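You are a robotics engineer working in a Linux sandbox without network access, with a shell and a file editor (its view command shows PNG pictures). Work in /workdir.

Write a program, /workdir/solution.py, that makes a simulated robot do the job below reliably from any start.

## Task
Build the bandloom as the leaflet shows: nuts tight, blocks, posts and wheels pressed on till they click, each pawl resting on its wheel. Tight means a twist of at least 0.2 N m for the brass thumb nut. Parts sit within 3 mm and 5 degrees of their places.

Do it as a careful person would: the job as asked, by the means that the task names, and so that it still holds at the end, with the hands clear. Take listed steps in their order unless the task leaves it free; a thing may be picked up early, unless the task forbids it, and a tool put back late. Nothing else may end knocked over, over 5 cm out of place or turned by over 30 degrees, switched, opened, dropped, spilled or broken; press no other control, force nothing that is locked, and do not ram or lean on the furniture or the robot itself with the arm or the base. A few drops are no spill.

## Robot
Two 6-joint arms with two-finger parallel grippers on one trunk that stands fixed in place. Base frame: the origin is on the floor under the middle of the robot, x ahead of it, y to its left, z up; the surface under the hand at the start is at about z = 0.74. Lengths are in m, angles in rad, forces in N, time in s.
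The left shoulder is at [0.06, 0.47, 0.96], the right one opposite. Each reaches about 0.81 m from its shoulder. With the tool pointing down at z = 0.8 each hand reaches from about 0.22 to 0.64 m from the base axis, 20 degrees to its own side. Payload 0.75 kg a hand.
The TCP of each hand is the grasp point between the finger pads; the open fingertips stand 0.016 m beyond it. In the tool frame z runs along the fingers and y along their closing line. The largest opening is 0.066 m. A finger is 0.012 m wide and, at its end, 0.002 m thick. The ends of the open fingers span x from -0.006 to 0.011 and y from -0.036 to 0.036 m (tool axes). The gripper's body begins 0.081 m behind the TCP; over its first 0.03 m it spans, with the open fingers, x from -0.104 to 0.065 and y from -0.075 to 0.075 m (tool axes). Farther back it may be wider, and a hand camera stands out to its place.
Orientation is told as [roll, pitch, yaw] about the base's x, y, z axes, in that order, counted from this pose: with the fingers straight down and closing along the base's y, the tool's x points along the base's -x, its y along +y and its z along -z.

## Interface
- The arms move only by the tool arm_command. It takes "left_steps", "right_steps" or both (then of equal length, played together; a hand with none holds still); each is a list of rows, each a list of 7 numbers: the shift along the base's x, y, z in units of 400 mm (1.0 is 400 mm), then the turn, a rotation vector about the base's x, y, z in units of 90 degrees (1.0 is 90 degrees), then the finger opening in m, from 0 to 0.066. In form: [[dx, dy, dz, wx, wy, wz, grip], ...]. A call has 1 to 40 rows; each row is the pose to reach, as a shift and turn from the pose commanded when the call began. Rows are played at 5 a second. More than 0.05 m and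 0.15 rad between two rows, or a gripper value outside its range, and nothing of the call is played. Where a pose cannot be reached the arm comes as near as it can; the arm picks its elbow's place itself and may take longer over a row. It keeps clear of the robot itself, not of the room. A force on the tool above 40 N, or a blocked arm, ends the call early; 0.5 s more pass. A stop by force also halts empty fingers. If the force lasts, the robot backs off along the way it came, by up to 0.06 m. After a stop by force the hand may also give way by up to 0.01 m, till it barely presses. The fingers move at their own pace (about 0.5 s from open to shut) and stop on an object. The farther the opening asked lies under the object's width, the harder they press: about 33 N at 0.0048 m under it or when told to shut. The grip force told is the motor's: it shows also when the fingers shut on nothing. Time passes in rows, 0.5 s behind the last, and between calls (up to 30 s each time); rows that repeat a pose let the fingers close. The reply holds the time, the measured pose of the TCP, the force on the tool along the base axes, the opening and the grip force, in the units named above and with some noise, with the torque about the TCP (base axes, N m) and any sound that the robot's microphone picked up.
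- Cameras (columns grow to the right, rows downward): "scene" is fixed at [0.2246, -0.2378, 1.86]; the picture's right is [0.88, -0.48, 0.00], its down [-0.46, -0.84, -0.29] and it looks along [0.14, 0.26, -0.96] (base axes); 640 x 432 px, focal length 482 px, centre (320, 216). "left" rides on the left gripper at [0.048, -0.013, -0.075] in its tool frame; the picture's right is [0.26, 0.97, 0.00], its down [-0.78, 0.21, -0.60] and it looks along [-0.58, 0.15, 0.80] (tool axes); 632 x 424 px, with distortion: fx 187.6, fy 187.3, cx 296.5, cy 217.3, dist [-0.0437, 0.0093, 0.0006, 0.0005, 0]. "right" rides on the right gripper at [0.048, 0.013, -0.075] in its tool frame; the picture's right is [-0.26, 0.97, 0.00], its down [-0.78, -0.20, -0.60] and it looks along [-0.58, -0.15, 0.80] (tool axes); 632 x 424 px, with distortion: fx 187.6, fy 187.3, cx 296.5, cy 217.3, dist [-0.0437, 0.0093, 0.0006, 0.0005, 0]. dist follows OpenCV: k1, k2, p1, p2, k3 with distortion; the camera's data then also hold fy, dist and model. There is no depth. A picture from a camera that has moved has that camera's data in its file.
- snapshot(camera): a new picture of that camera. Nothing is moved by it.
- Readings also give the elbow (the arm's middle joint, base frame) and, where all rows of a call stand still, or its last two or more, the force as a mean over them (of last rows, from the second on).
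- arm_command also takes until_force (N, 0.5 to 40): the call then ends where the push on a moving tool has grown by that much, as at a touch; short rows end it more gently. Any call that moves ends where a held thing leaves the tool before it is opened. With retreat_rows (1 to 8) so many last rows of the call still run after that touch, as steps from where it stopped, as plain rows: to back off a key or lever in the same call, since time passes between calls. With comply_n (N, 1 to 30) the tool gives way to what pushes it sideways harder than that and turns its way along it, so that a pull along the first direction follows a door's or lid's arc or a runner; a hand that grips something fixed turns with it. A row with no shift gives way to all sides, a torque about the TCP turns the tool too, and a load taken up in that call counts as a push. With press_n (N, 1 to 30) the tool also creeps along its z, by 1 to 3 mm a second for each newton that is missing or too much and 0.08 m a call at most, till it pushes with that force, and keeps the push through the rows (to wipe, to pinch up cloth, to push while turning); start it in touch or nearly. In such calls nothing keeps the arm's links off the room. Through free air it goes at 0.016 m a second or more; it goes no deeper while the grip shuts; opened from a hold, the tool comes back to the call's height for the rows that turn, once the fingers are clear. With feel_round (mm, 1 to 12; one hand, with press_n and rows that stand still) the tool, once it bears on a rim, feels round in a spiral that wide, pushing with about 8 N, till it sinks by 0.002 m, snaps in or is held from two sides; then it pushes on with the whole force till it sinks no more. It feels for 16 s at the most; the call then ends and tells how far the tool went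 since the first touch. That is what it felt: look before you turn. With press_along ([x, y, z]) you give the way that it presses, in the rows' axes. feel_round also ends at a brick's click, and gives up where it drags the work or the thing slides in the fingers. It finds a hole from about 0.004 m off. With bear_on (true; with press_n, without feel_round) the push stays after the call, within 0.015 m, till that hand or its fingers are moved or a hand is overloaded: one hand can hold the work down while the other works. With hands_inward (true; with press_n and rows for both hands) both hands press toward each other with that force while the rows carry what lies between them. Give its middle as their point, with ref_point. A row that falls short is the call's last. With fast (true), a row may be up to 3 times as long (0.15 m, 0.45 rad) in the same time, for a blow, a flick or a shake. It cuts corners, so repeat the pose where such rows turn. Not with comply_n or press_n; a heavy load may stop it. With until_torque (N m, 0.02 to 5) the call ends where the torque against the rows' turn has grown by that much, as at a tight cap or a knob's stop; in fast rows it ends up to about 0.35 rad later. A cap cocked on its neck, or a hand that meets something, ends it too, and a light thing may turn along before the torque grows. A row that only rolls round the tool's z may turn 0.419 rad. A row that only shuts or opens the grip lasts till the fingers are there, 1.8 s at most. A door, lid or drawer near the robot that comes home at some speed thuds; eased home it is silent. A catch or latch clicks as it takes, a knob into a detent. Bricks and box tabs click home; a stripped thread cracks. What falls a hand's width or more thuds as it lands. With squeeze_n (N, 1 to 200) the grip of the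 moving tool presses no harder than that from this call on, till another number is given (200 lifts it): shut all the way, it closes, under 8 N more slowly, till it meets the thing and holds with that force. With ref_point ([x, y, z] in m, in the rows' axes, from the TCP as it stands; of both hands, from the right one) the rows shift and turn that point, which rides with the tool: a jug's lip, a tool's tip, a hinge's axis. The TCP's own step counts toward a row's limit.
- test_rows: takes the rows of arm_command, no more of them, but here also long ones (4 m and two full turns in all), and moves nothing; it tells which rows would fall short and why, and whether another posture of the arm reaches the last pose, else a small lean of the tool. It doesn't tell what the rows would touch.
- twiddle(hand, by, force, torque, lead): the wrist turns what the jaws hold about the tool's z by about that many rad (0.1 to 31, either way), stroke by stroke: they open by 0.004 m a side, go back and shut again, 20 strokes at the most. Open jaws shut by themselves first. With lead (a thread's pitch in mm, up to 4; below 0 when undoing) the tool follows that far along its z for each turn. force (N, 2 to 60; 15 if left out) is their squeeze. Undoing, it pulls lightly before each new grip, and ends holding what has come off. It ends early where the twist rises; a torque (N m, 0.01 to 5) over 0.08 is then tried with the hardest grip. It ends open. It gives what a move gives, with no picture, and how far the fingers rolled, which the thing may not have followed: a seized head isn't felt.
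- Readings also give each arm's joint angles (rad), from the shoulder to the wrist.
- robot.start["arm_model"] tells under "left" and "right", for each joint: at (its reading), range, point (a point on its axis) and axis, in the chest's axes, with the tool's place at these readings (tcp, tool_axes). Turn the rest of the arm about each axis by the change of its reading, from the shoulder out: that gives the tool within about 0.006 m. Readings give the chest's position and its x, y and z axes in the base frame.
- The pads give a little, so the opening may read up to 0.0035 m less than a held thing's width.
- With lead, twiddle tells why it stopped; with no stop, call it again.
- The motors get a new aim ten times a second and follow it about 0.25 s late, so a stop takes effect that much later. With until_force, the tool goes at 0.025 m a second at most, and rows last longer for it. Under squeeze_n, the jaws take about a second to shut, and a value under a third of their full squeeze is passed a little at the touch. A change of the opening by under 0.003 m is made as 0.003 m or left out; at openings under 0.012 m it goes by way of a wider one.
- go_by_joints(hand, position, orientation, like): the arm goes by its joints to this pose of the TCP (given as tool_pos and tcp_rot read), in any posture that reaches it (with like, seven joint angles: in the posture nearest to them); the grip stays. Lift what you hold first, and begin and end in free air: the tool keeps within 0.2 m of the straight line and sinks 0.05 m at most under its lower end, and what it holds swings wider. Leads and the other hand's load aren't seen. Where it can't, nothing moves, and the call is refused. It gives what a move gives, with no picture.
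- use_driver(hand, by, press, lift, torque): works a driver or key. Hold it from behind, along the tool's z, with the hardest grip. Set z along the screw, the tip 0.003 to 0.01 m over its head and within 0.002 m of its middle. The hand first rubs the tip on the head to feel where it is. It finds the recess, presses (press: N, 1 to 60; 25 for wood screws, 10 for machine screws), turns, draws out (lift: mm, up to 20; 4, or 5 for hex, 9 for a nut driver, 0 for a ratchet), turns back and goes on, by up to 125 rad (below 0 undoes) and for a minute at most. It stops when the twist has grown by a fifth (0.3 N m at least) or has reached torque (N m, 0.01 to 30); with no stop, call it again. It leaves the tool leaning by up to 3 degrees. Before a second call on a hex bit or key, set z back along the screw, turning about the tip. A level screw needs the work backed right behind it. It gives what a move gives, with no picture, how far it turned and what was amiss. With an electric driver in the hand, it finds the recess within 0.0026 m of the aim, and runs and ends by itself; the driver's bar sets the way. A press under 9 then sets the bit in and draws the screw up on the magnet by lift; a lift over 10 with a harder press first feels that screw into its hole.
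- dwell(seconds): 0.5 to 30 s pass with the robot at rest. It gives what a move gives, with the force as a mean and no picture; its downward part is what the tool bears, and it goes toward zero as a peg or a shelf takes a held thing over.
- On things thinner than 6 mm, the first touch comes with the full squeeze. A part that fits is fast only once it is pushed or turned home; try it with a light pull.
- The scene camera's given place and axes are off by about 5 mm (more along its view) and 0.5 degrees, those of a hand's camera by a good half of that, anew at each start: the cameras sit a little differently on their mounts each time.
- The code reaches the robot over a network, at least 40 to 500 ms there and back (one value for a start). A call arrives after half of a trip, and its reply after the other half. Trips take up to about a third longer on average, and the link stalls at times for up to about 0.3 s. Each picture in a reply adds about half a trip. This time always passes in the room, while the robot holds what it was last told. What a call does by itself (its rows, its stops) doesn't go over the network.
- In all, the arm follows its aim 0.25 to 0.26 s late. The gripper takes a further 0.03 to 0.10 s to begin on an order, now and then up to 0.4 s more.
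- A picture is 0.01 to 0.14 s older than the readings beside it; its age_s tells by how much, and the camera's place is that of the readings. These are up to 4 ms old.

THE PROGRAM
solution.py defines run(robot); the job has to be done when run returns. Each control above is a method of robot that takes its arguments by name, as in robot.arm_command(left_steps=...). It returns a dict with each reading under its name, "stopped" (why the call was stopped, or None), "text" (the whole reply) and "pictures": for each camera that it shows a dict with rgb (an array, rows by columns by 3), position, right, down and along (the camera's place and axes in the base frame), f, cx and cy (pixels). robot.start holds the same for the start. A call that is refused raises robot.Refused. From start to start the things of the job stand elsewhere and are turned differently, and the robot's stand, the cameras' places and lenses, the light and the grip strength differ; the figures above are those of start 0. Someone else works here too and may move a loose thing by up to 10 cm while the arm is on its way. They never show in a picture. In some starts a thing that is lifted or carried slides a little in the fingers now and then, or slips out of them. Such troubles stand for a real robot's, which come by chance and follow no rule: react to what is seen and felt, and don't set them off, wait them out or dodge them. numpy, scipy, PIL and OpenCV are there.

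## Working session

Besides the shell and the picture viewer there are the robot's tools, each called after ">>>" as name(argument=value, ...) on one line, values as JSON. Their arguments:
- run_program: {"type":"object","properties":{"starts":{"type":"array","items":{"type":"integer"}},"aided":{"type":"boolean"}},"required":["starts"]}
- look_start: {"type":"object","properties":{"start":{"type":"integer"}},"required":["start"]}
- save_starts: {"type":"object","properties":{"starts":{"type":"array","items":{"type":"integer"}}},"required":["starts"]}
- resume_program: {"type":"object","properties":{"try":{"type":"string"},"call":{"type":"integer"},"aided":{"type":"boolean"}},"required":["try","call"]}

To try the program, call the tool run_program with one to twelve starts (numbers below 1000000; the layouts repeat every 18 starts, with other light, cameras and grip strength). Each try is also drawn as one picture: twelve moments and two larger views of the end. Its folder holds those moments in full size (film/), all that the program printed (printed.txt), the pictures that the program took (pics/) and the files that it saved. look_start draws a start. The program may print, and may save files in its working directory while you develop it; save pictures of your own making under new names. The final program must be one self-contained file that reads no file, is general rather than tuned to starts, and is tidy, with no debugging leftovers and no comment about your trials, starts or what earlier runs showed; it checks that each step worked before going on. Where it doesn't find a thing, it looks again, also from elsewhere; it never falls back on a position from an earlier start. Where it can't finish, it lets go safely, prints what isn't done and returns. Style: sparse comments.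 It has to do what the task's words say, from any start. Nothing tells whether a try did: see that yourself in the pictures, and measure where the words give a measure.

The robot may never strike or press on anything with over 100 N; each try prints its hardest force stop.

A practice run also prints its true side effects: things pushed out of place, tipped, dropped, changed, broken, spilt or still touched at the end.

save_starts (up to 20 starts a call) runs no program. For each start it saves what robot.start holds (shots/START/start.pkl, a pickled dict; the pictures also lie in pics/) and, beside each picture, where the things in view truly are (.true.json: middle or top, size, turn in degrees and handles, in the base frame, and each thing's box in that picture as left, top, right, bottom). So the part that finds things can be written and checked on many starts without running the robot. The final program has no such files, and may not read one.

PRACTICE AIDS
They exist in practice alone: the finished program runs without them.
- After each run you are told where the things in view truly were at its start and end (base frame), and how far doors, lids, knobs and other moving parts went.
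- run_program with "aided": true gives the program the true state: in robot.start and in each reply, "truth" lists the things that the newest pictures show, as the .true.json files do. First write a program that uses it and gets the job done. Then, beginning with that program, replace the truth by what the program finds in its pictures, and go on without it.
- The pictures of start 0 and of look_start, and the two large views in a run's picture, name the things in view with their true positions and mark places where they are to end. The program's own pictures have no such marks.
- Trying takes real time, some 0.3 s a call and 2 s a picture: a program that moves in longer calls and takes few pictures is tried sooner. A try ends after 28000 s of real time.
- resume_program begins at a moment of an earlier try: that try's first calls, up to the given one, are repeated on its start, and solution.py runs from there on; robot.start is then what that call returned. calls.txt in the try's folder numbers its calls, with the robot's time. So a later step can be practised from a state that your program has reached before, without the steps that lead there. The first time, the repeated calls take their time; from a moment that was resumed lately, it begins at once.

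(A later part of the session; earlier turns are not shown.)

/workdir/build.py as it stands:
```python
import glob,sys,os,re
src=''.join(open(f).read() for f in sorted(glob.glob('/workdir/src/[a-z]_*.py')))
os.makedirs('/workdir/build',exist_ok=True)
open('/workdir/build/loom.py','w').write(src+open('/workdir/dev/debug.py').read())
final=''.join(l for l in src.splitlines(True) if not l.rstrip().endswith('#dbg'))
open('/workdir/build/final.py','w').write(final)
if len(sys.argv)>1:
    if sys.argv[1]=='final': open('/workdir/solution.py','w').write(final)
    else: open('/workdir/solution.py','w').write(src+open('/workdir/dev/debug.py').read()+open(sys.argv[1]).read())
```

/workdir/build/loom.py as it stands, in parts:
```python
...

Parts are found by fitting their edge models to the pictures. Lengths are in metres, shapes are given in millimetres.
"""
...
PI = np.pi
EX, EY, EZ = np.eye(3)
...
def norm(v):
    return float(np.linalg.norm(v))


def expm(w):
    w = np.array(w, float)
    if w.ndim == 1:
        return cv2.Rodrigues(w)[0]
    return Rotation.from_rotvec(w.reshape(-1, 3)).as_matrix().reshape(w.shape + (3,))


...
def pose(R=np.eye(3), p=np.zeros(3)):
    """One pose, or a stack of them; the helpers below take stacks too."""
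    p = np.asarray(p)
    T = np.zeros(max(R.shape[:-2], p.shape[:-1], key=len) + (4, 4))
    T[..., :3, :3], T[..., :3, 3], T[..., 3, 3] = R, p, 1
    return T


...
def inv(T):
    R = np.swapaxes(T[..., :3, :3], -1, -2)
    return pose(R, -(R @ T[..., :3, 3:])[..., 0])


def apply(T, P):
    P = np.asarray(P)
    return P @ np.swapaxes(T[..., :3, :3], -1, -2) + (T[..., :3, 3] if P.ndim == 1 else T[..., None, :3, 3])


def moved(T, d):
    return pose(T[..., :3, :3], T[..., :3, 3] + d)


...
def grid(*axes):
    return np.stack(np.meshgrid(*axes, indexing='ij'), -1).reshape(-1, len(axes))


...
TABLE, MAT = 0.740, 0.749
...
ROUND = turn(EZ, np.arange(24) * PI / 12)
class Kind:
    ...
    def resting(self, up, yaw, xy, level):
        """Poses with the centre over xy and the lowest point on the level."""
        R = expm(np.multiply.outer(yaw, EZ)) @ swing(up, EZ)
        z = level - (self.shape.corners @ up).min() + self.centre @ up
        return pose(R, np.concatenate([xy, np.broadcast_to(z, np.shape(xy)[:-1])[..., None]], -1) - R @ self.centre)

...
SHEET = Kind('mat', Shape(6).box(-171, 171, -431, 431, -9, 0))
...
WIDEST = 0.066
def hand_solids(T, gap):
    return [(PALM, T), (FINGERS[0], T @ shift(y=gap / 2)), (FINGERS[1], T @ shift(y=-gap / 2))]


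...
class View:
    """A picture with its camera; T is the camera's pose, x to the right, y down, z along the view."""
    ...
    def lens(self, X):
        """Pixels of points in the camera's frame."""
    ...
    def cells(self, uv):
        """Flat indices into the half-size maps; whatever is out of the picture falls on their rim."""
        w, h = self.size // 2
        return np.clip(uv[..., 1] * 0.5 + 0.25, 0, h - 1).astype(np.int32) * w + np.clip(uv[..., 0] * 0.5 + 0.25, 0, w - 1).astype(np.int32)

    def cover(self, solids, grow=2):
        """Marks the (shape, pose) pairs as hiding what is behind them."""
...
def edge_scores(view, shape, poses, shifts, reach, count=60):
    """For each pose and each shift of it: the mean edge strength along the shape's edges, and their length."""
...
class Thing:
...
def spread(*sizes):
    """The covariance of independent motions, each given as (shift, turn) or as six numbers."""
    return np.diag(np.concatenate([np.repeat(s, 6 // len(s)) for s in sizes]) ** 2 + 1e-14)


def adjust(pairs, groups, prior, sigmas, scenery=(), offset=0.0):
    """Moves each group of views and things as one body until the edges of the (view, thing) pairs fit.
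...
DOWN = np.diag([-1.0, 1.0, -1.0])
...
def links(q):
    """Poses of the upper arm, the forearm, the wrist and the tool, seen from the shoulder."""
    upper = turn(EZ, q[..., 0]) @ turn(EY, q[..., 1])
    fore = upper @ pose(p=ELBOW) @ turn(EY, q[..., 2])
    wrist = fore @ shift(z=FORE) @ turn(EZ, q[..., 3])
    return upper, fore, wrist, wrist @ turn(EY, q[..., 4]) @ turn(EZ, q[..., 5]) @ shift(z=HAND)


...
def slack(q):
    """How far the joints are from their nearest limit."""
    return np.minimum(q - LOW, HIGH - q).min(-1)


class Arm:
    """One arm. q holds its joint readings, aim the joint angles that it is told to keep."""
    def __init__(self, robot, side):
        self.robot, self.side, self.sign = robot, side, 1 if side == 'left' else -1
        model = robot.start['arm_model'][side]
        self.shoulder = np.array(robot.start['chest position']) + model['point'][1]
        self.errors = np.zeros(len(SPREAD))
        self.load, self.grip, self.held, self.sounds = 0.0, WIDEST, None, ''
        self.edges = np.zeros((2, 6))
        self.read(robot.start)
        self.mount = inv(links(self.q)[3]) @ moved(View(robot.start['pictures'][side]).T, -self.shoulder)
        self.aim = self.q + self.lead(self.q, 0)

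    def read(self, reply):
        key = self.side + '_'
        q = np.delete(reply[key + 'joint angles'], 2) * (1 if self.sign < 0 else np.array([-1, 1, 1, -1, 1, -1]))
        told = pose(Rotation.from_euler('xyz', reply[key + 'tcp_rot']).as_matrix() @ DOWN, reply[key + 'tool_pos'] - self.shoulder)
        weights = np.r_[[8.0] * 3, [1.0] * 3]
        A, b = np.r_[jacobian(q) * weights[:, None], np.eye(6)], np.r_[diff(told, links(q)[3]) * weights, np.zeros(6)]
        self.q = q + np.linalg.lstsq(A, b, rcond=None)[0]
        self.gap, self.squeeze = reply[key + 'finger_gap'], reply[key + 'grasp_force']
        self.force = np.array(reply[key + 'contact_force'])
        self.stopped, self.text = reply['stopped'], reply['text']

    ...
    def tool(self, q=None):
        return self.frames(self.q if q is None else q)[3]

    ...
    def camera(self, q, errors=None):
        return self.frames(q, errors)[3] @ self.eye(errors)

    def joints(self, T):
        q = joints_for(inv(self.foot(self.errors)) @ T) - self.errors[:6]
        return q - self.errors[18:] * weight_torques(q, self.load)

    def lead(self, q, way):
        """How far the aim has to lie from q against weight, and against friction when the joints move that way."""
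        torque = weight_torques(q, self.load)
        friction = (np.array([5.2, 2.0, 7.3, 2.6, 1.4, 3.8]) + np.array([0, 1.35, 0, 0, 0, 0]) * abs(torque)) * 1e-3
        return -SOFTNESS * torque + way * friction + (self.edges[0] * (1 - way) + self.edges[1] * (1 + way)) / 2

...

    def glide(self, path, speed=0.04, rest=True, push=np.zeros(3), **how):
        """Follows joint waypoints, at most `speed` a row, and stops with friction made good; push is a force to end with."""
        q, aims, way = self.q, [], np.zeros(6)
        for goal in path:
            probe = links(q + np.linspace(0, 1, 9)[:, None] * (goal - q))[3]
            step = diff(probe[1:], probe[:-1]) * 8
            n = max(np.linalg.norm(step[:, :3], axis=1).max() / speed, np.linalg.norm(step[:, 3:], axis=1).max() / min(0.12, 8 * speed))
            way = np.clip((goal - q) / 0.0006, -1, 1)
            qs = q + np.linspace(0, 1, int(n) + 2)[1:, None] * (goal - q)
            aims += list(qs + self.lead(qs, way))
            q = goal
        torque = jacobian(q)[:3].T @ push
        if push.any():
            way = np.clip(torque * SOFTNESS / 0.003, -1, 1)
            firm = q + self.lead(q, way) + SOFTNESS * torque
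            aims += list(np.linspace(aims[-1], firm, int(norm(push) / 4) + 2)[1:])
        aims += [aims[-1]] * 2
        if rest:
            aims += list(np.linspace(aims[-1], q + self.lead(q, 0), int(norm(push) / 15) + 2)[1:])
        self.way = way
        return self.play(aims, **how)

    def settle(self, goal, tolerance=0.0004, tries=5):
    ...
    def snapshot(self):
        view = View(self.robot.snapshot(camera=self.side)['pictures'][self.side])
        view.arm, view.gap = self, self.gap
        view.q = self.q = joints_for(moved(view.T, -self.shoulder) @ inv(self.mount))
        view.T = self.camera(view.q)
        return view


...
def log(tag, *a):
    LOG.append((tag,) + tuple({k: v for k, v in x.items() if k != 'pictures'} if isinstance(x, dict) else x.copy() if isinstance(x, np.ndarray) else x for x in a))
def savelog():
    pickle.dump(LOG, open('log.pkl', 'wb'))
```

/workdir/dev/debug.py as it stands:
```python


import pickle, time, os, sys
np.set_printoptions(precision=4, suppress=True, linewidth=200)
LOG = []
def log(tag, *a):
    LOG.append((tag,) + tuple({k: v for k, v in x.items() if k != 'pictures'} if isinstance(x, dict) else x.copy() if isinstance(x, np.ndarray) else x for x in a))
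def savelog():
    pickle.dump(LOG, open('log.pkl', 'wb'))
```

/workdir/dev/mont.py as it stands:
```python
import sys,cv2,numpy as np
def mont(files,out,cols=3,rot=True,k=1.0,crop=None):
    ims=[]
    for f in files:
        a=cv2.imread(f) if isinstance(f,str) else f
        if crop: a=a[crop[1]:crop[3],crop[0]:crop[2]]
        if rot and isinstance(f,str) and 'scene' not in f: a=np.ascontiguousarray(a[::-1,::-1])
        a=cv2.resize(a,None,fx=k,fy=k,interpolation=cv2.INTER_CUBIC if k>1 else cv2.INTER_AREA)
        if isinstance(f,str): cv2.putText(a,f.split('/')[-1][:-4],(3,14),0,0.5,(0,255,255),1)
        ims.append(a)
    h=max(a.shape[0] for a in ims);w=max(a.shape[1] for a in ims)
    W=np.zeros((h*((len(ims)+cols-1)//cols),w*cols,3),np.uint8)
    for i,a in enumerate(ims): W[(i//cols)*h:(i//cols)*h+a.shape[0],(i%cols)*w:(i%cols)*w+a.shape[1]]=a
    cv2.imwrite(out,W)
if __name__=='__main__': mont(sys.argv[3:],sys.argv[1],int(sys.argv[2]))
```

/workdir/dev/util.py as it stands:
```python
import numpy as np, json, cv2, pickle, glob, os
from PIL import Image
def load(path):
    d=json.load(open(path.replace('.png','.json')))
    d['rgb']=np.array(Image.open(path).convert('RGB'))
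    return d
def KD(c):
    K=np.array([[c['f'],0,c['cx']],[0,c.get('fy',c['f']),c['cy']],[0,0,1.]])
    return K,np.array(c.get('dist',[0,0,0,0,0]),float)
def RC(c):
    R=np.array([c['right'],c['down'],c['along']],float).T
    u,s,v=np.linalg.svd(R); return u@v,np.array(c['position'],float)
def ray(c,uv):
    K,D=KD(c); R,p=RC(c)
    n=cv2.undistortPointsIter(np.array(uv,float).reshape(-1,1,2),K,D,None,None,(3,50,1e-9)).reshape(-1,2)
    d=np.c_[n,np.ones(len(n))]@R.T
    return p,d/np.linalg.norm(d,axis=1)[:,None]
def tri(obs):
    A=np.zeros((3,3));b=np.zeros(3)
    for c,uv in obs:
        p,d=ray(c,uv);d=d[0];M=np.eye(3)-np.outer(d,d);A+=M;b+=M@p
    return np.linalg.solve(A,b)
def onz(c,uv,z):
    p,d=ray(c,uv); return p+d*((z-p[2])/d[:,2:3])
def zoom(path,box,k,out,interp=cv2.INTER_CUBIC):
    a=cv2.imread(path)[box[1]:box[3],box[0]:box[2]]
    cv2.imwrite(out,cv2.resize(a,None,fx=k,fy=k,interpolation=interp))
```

View /workdir/pics/m.png

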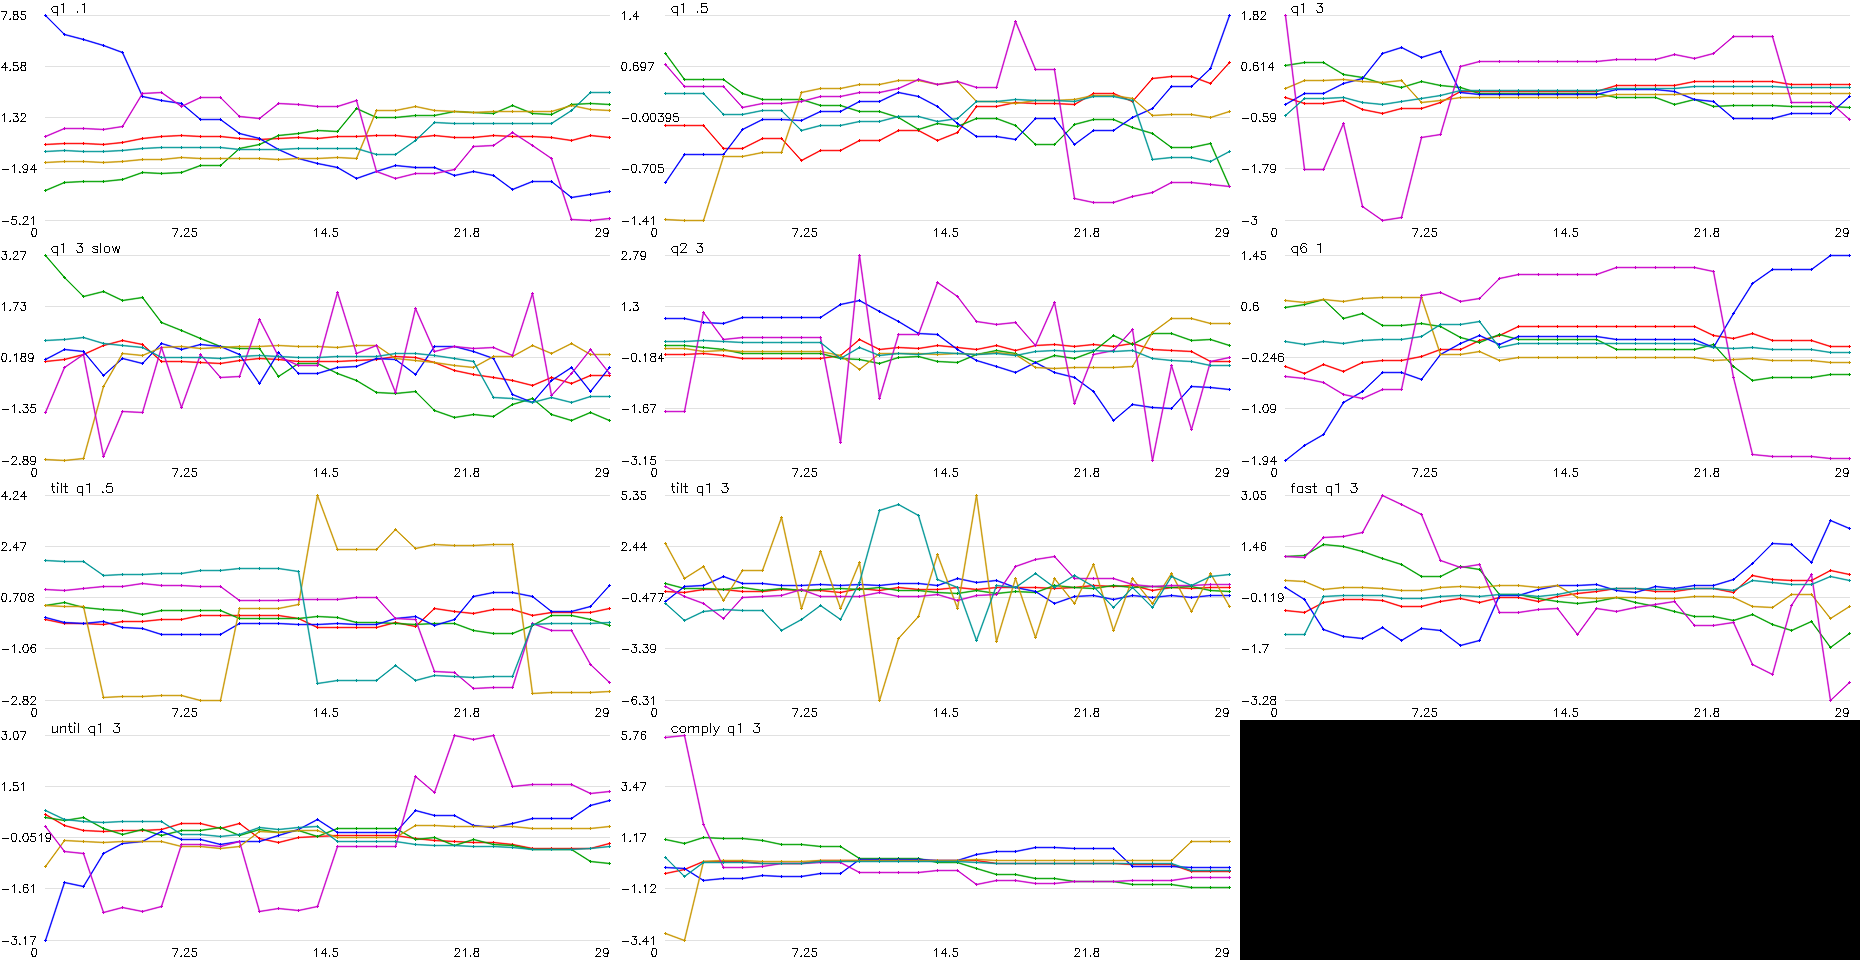

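```bash
cd /workdir
python - <<'E'
s=open('/workdir/src/d_arm.py').read()
s=s.replace('''    def glide(self, path''','''    def go_by_joints(self, q):
        """Also makes the aim known again after the robot has changed it by itself."""
        aim = q + self.lead(q, 0)
        T = links(aim)[3]
        try:
            self.read(self.robot.go_by_joints(
                hand=self.side, position=(T[:3, 3] + self.shoulder).tolist(), like=np.insert(aim * self.senses, 2, 0).tolist(),
                orientation=Rotation.from_matrix(T[:3, :3] @ DOWN).as_euler('xyz').tolist()))
        except self.robot.Refused:
            return self.glide([q])
        self.aim = aim
        return True

    def glide(self, path''')
s=s.replace("* (1 if self.sign < 0 else np.array([-1, 1, 1, -1, 1, -1]))","* self.senses")
s=s.replace("        model = robot.start['arm_model'][side]\n","        self.senses = np.array([-self.sign, 1, 1, -self.sign, 1, -self.sign])\n        model = robot.start['arm_model'][side]\n")
s=s.replace("        self.way = way\n","        self.way = way\n        log('glide', self.side, self.q, q, way, aims[-1], push, self.load)  #dbg\n")
s=s.replace("        view.T = self.camera(view.q)\n","        view.T = self.camera(view.q)\n        view.cover(hand_solids(self.tool(), self.gap)[1:])\n")
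open('/workdir/src/d_arm.py','w').write(s)
E
cat > dev/x_survey.py <<'E'

LEANS = np.array([(0, 0)] + [(t * np.cos(a), t * np.sin(a)) for t in (0.3, 0.6, 0.85) for a in np.arange(8) * PI / 4])
ATT = (expm(np.c_[LEANS, np.zeros(len(LEANS))])[:, None] @ ROUND[::2, :3, :3] @ DOWN).reshape(-1, 3, 3)
def run(robot):
    arms = [Arm(robot, s) for s in ('left', 'right')]
    park = {a.side: a.joints(pose(DOWN, (0.25, 0.5 * a.sign, 1.1))) for a in arms}
    for a in sorted(arms, key=lambda a: -abs(a.tool()[1, 3])): a.go_by_joints(park[a.side])
    v = scene = View(robot.snapshot(camera='scene')['pictures']['scene'])
    G=grid(np.arange(.38,.63,.06),np.arange(-.14,.3,.06),np.arange(-.3,.31,.02))
    P=SHEET.resting(EZ,G[:,2],G[:,:2],TABLE);S=grid(np.arange(-.03,.031,.006),np.arange(-.03,.031,.006),[0])
    s,l=edge_scores(v,SHEET.shape,P,S,2,100);i,j=np.unravel_index(s.argmax(),s.shape);mat=Thing(SHEET,moved(P[i],S[j]))
    adjust([(v,mat)],[[mat]],spread((.02,.02,1e-4,1e-4,1e-4,.05)),(3,2,1.5,1));v.maps={}
    pts = np.concatenate([apply(T, s.corners) for s, T in hand_solids(np.eye(4), WIDEST)])
    views = []
    rng = np.random.default_rng(0)
    G = grid(np.arange(-.21, .24, .04), np.arange(-.53, .58, .04), [0.005]); spots = apply(mat.T, G).astype(np.float32)
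    got = np.zeros(len(G))
    for phase, n in ((0, 6), (1, 5)):
      for a in arms:
        eye = View(robot.start['pictures'][a.side]); eye.T = a.eye(); eye.cover(hand_solids(np.eye(4), WIDEST)[1:])
        R = ATT[rng.integers(len(ATT), size=5000)]
        xy = rng.uniform((.26, -.5), (.66, .7), (len(R), 2))
        low = np.where((phase == 1) & (xy[:, 1] < mat.T[1, 3] + .05), .845, .875)
        T = pose(R, np.c_[xy, low - (pts @ np.swapaxes(R, 1, 2))[..., 2].min(1)])
        q = a.joints(T); ok = (slack(q) > .08) & (apply(T, pts)[..., 0].max(1) < .69) & (apply(T, pts)[..., 0].min(1) > .2)
        q, T, low = q[ok][:1200], T[ok][:1200] @ a.eye(), low[ok][:1200]
        X = apply(inv(T).astype(np.float32), spots); uv = eye.lens(X); d = np.linalg.norm(X, axis=2)
        seen = ((uv > 12) & (uv < eye.size - 12)).all(-1) & ~eye.covered.ravel()[eye.cells(uv)] & (X[..., 2] > .4 * d)
        quality = seen * (T[:, 2:3, 3] - MAT) / d * (0.2 / d) ** 2
        need = np.ones(len(G)) if phase == 0 else np.where((G[:, 1] < -.12) | (G[:, 0] < -.07), 1, .3)
        if phase == 0: got = np.zeros(len(G)); need = (abs(G[:, 0]) < .18) * np.where(abs(G[:, 1]) < .43, 1, .3)
        done, picks = [], []
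        for k in range(n + (2 * a.sign * -1 if phase else 0)):
            gain = (need * (np.exp(-got) - np.exp(-got - quality))).sum(1)
            novel = np.min([np.linalg.norm((q - s) * (1, 1, 1, 1, 1.3, .5), axis=1) for s in done], 0) if done else 1
            i = np.argmax(gain * np.minimum(novel, 1.5) ** (1 if phase == 0 else .3)); got += quality[i]; done.append(q[i]); picks.append(i)
        if phase == 0: total = got.copy() if a is arms[0] else total + got; got = total
        k = 0
        while picks:
            i = min(picks, key=lambda i: abs(q[i] - a.q).max()); picks.remove(i)
            qs = a.q + np.linspace(0, 1, 21)[:, None] * (q[i] - a.q)
            H = apply(a.tool(qs), pts)
            dip = .875 - H[3:-3, :, 2].min()
            path = [q[i]]
            if dip > 0: path = [a.joints(moved(a.tool(qs[j]), (-max(0, H[..., 0].max() - .68), 0, dip + .01))) for j in (4, 10, 16)] + path
            a.glide(path, grip=(0.066 if phase or k not in (1, 4) else 0.02)); k += 1
            v = a.snapshot(); v.arm = a.side; v.phase = phase; views.append(v)
        a.glide([a.joints(moved(a.tool(), (-.02, 0, .06))), park[a.side]])
    pickle.dump(dict(start={k: x for k, x in robot.start.items()}, scene=scene.__dict__, mat=mat.T, views=[v.__dict__ for v in views]), open('data.pkl', 'wb'))
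    savelog()
E
python build.py dev/x_survey.py
```

```text
(no output)
```

>>> run_program(starts=[1])

```text
start 1: the program ran to its end; ended at 151 s after 55 calls; force stops 0; side effects: none; picture: runs/015_start1/film.png
truly, at the start (base frame, m): band loom base middle [0.525, 0.2, 0.779], turned -90.0 degrees; eared loom side middle [0.478, 0.648, 0.793], turned -151.0 degrees; plain loom side middle [0.49, 0.475, 0.786], turned -180.0 degrees; notched brace middle [0.555, -0.118, 0.76], turned 0.0 degrees; round warp beam middle [0.554, -0.001, 0.771], turned -90.0 degrees; notched brace middle [0.555, -0.164, 0.76], turned 0.0 degrees; round warp beam middle [0.554, -0.063, 0.771], turned -90.0 degrees; orange pawl middle [0.353, -0.162, 0.755], turned -180.0 degrees; orange pawl middle [0.378, 0.028, 0.755], turned -95.0 degrees; white rigid heddle middle [0.55, 0.397, 0.794], turned -90.0 degrees; yellow weft bobbin middle [0.322, -0.256, 0.767], turned -6.0 degrees; brass thumb nut middle [0.384, 0.411, 0.756], turned -78.0 degrees; brass thumb nut middle [0.34, 0.251, 0.756], turned 172.0 degrees; black ratchet wheel middle [0.32, 0.062, 0.763], turned -21.0 degrees; black ratchet wheel middle [0.309, -0.096, 0.761], turned 60.0 degrees; bearing block middle [0.322, 0.169, 0.756], turned -90.0 degrees
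truly, at the end (base frame, m): band loom base middle [0.525, 0.2, 0.779], turned -90.0 degrees; eared loom side middle [0.478, 0.648, 0.793], turned -151.0 degrees; plain loom side middle [0.49, 0.475, 0.786], turned -180.0 degrees; notched brace middle [0.555, -0.118, 0.76], turned 0.0 degrees; round warp beam middle [0.554, -0.001, 0.771], turned -90.0 degrees; notched brace middle [0.555, -0.164, 0.76], turned 0.0 degrees; round warp beam middle [0.554, -0.063, 0.771], turned -90.0 degrees; orange pawl middle [0.353, -0.162, 0.755], turned -180.0 degrees; orange pawl middle [0.378, 0.028, 0.755], turned -95.0 degrees; white rigid heddle middle [0.55, 0.397, 0.794], turned -90.0 degrees; yellow weft bobbin middle [0.322, -0.256, 0.767], turned -6.0 degrees; brass thumb nut middle [0.384, 0.411, 0.756], turned -78.0 degrees; brass thumb nut middle [0.34, 0.251, 0.756], turned 172.0 degrees; black ratchet wheel middle [0.32, 0.062, 0.763], turned -21.0 degrees; black ratchet wheel middle [0.309, -0.096, 0.761], turned 60.0 degrees; bearing block middle [0.322, 0.169, 0.756], turned -90.0 degrees
```

```bash
cd /workdir/dev && python - <<'E'
from lib import *
fs=sorted(glob.glob(sorted(glob.glob('../runs/*'))[-1]+'/pics/*.png'))[3:]
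mont(fs,'../pics/m.png',5,k=.6)
E
```

```text
(no output)
```

View /workdir/pics/m.png

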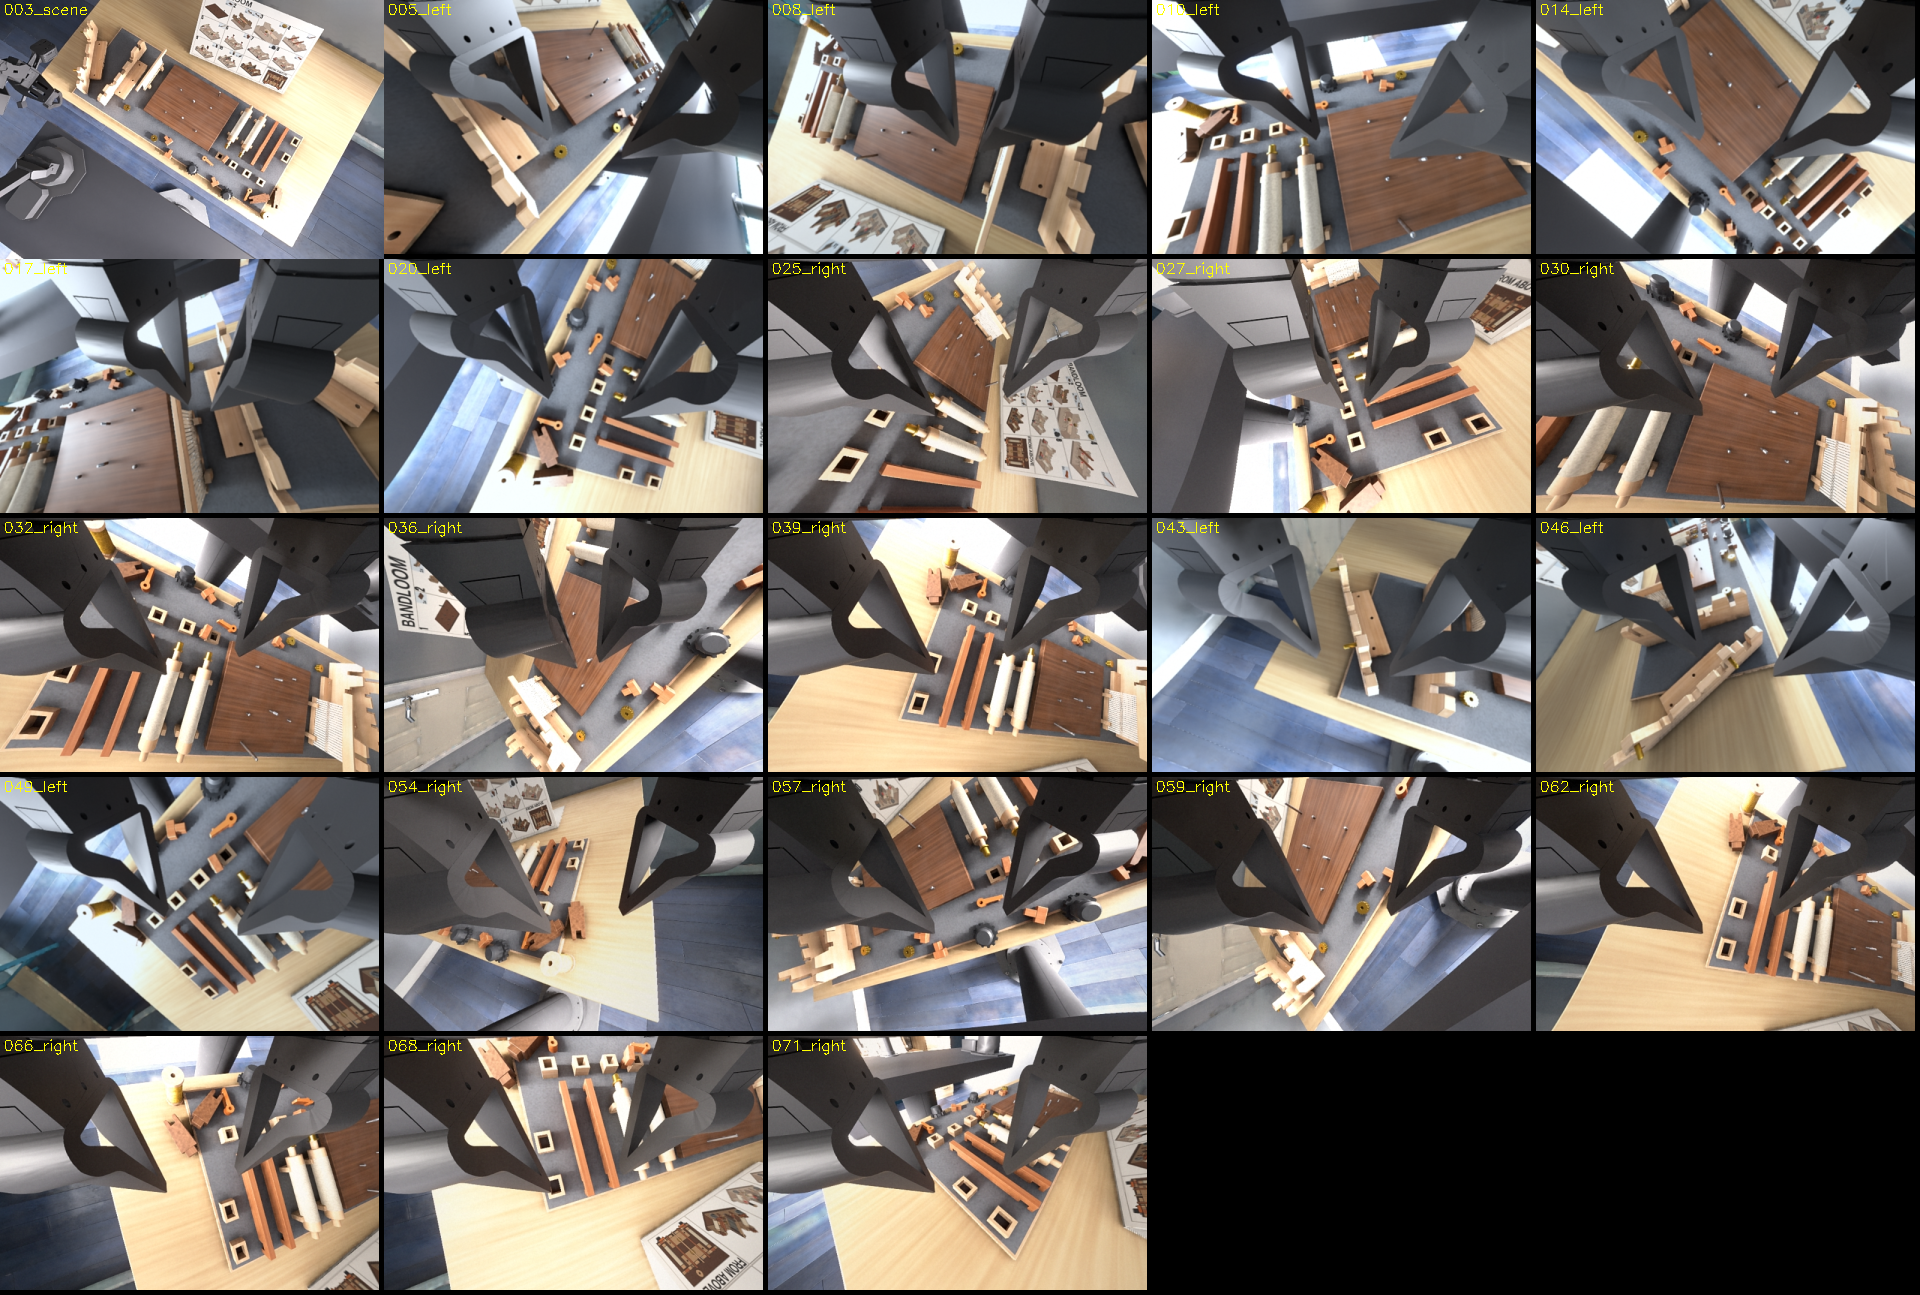

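```bash
cd /workdir && sed -i "s/xy = rng.uniform((.26, -.5), (.66, .7), (len(R), 2))/xy = rng.uniform((.26, -.03), (.66, .68), (len(R), 2)) if a.sign > 0 else rng.uniform((.26, -.48), (.66, .08), (len(R), 2))/" dev/x_survey.py && python build.py dev/x_survey.py
```

```text
(no output)
```

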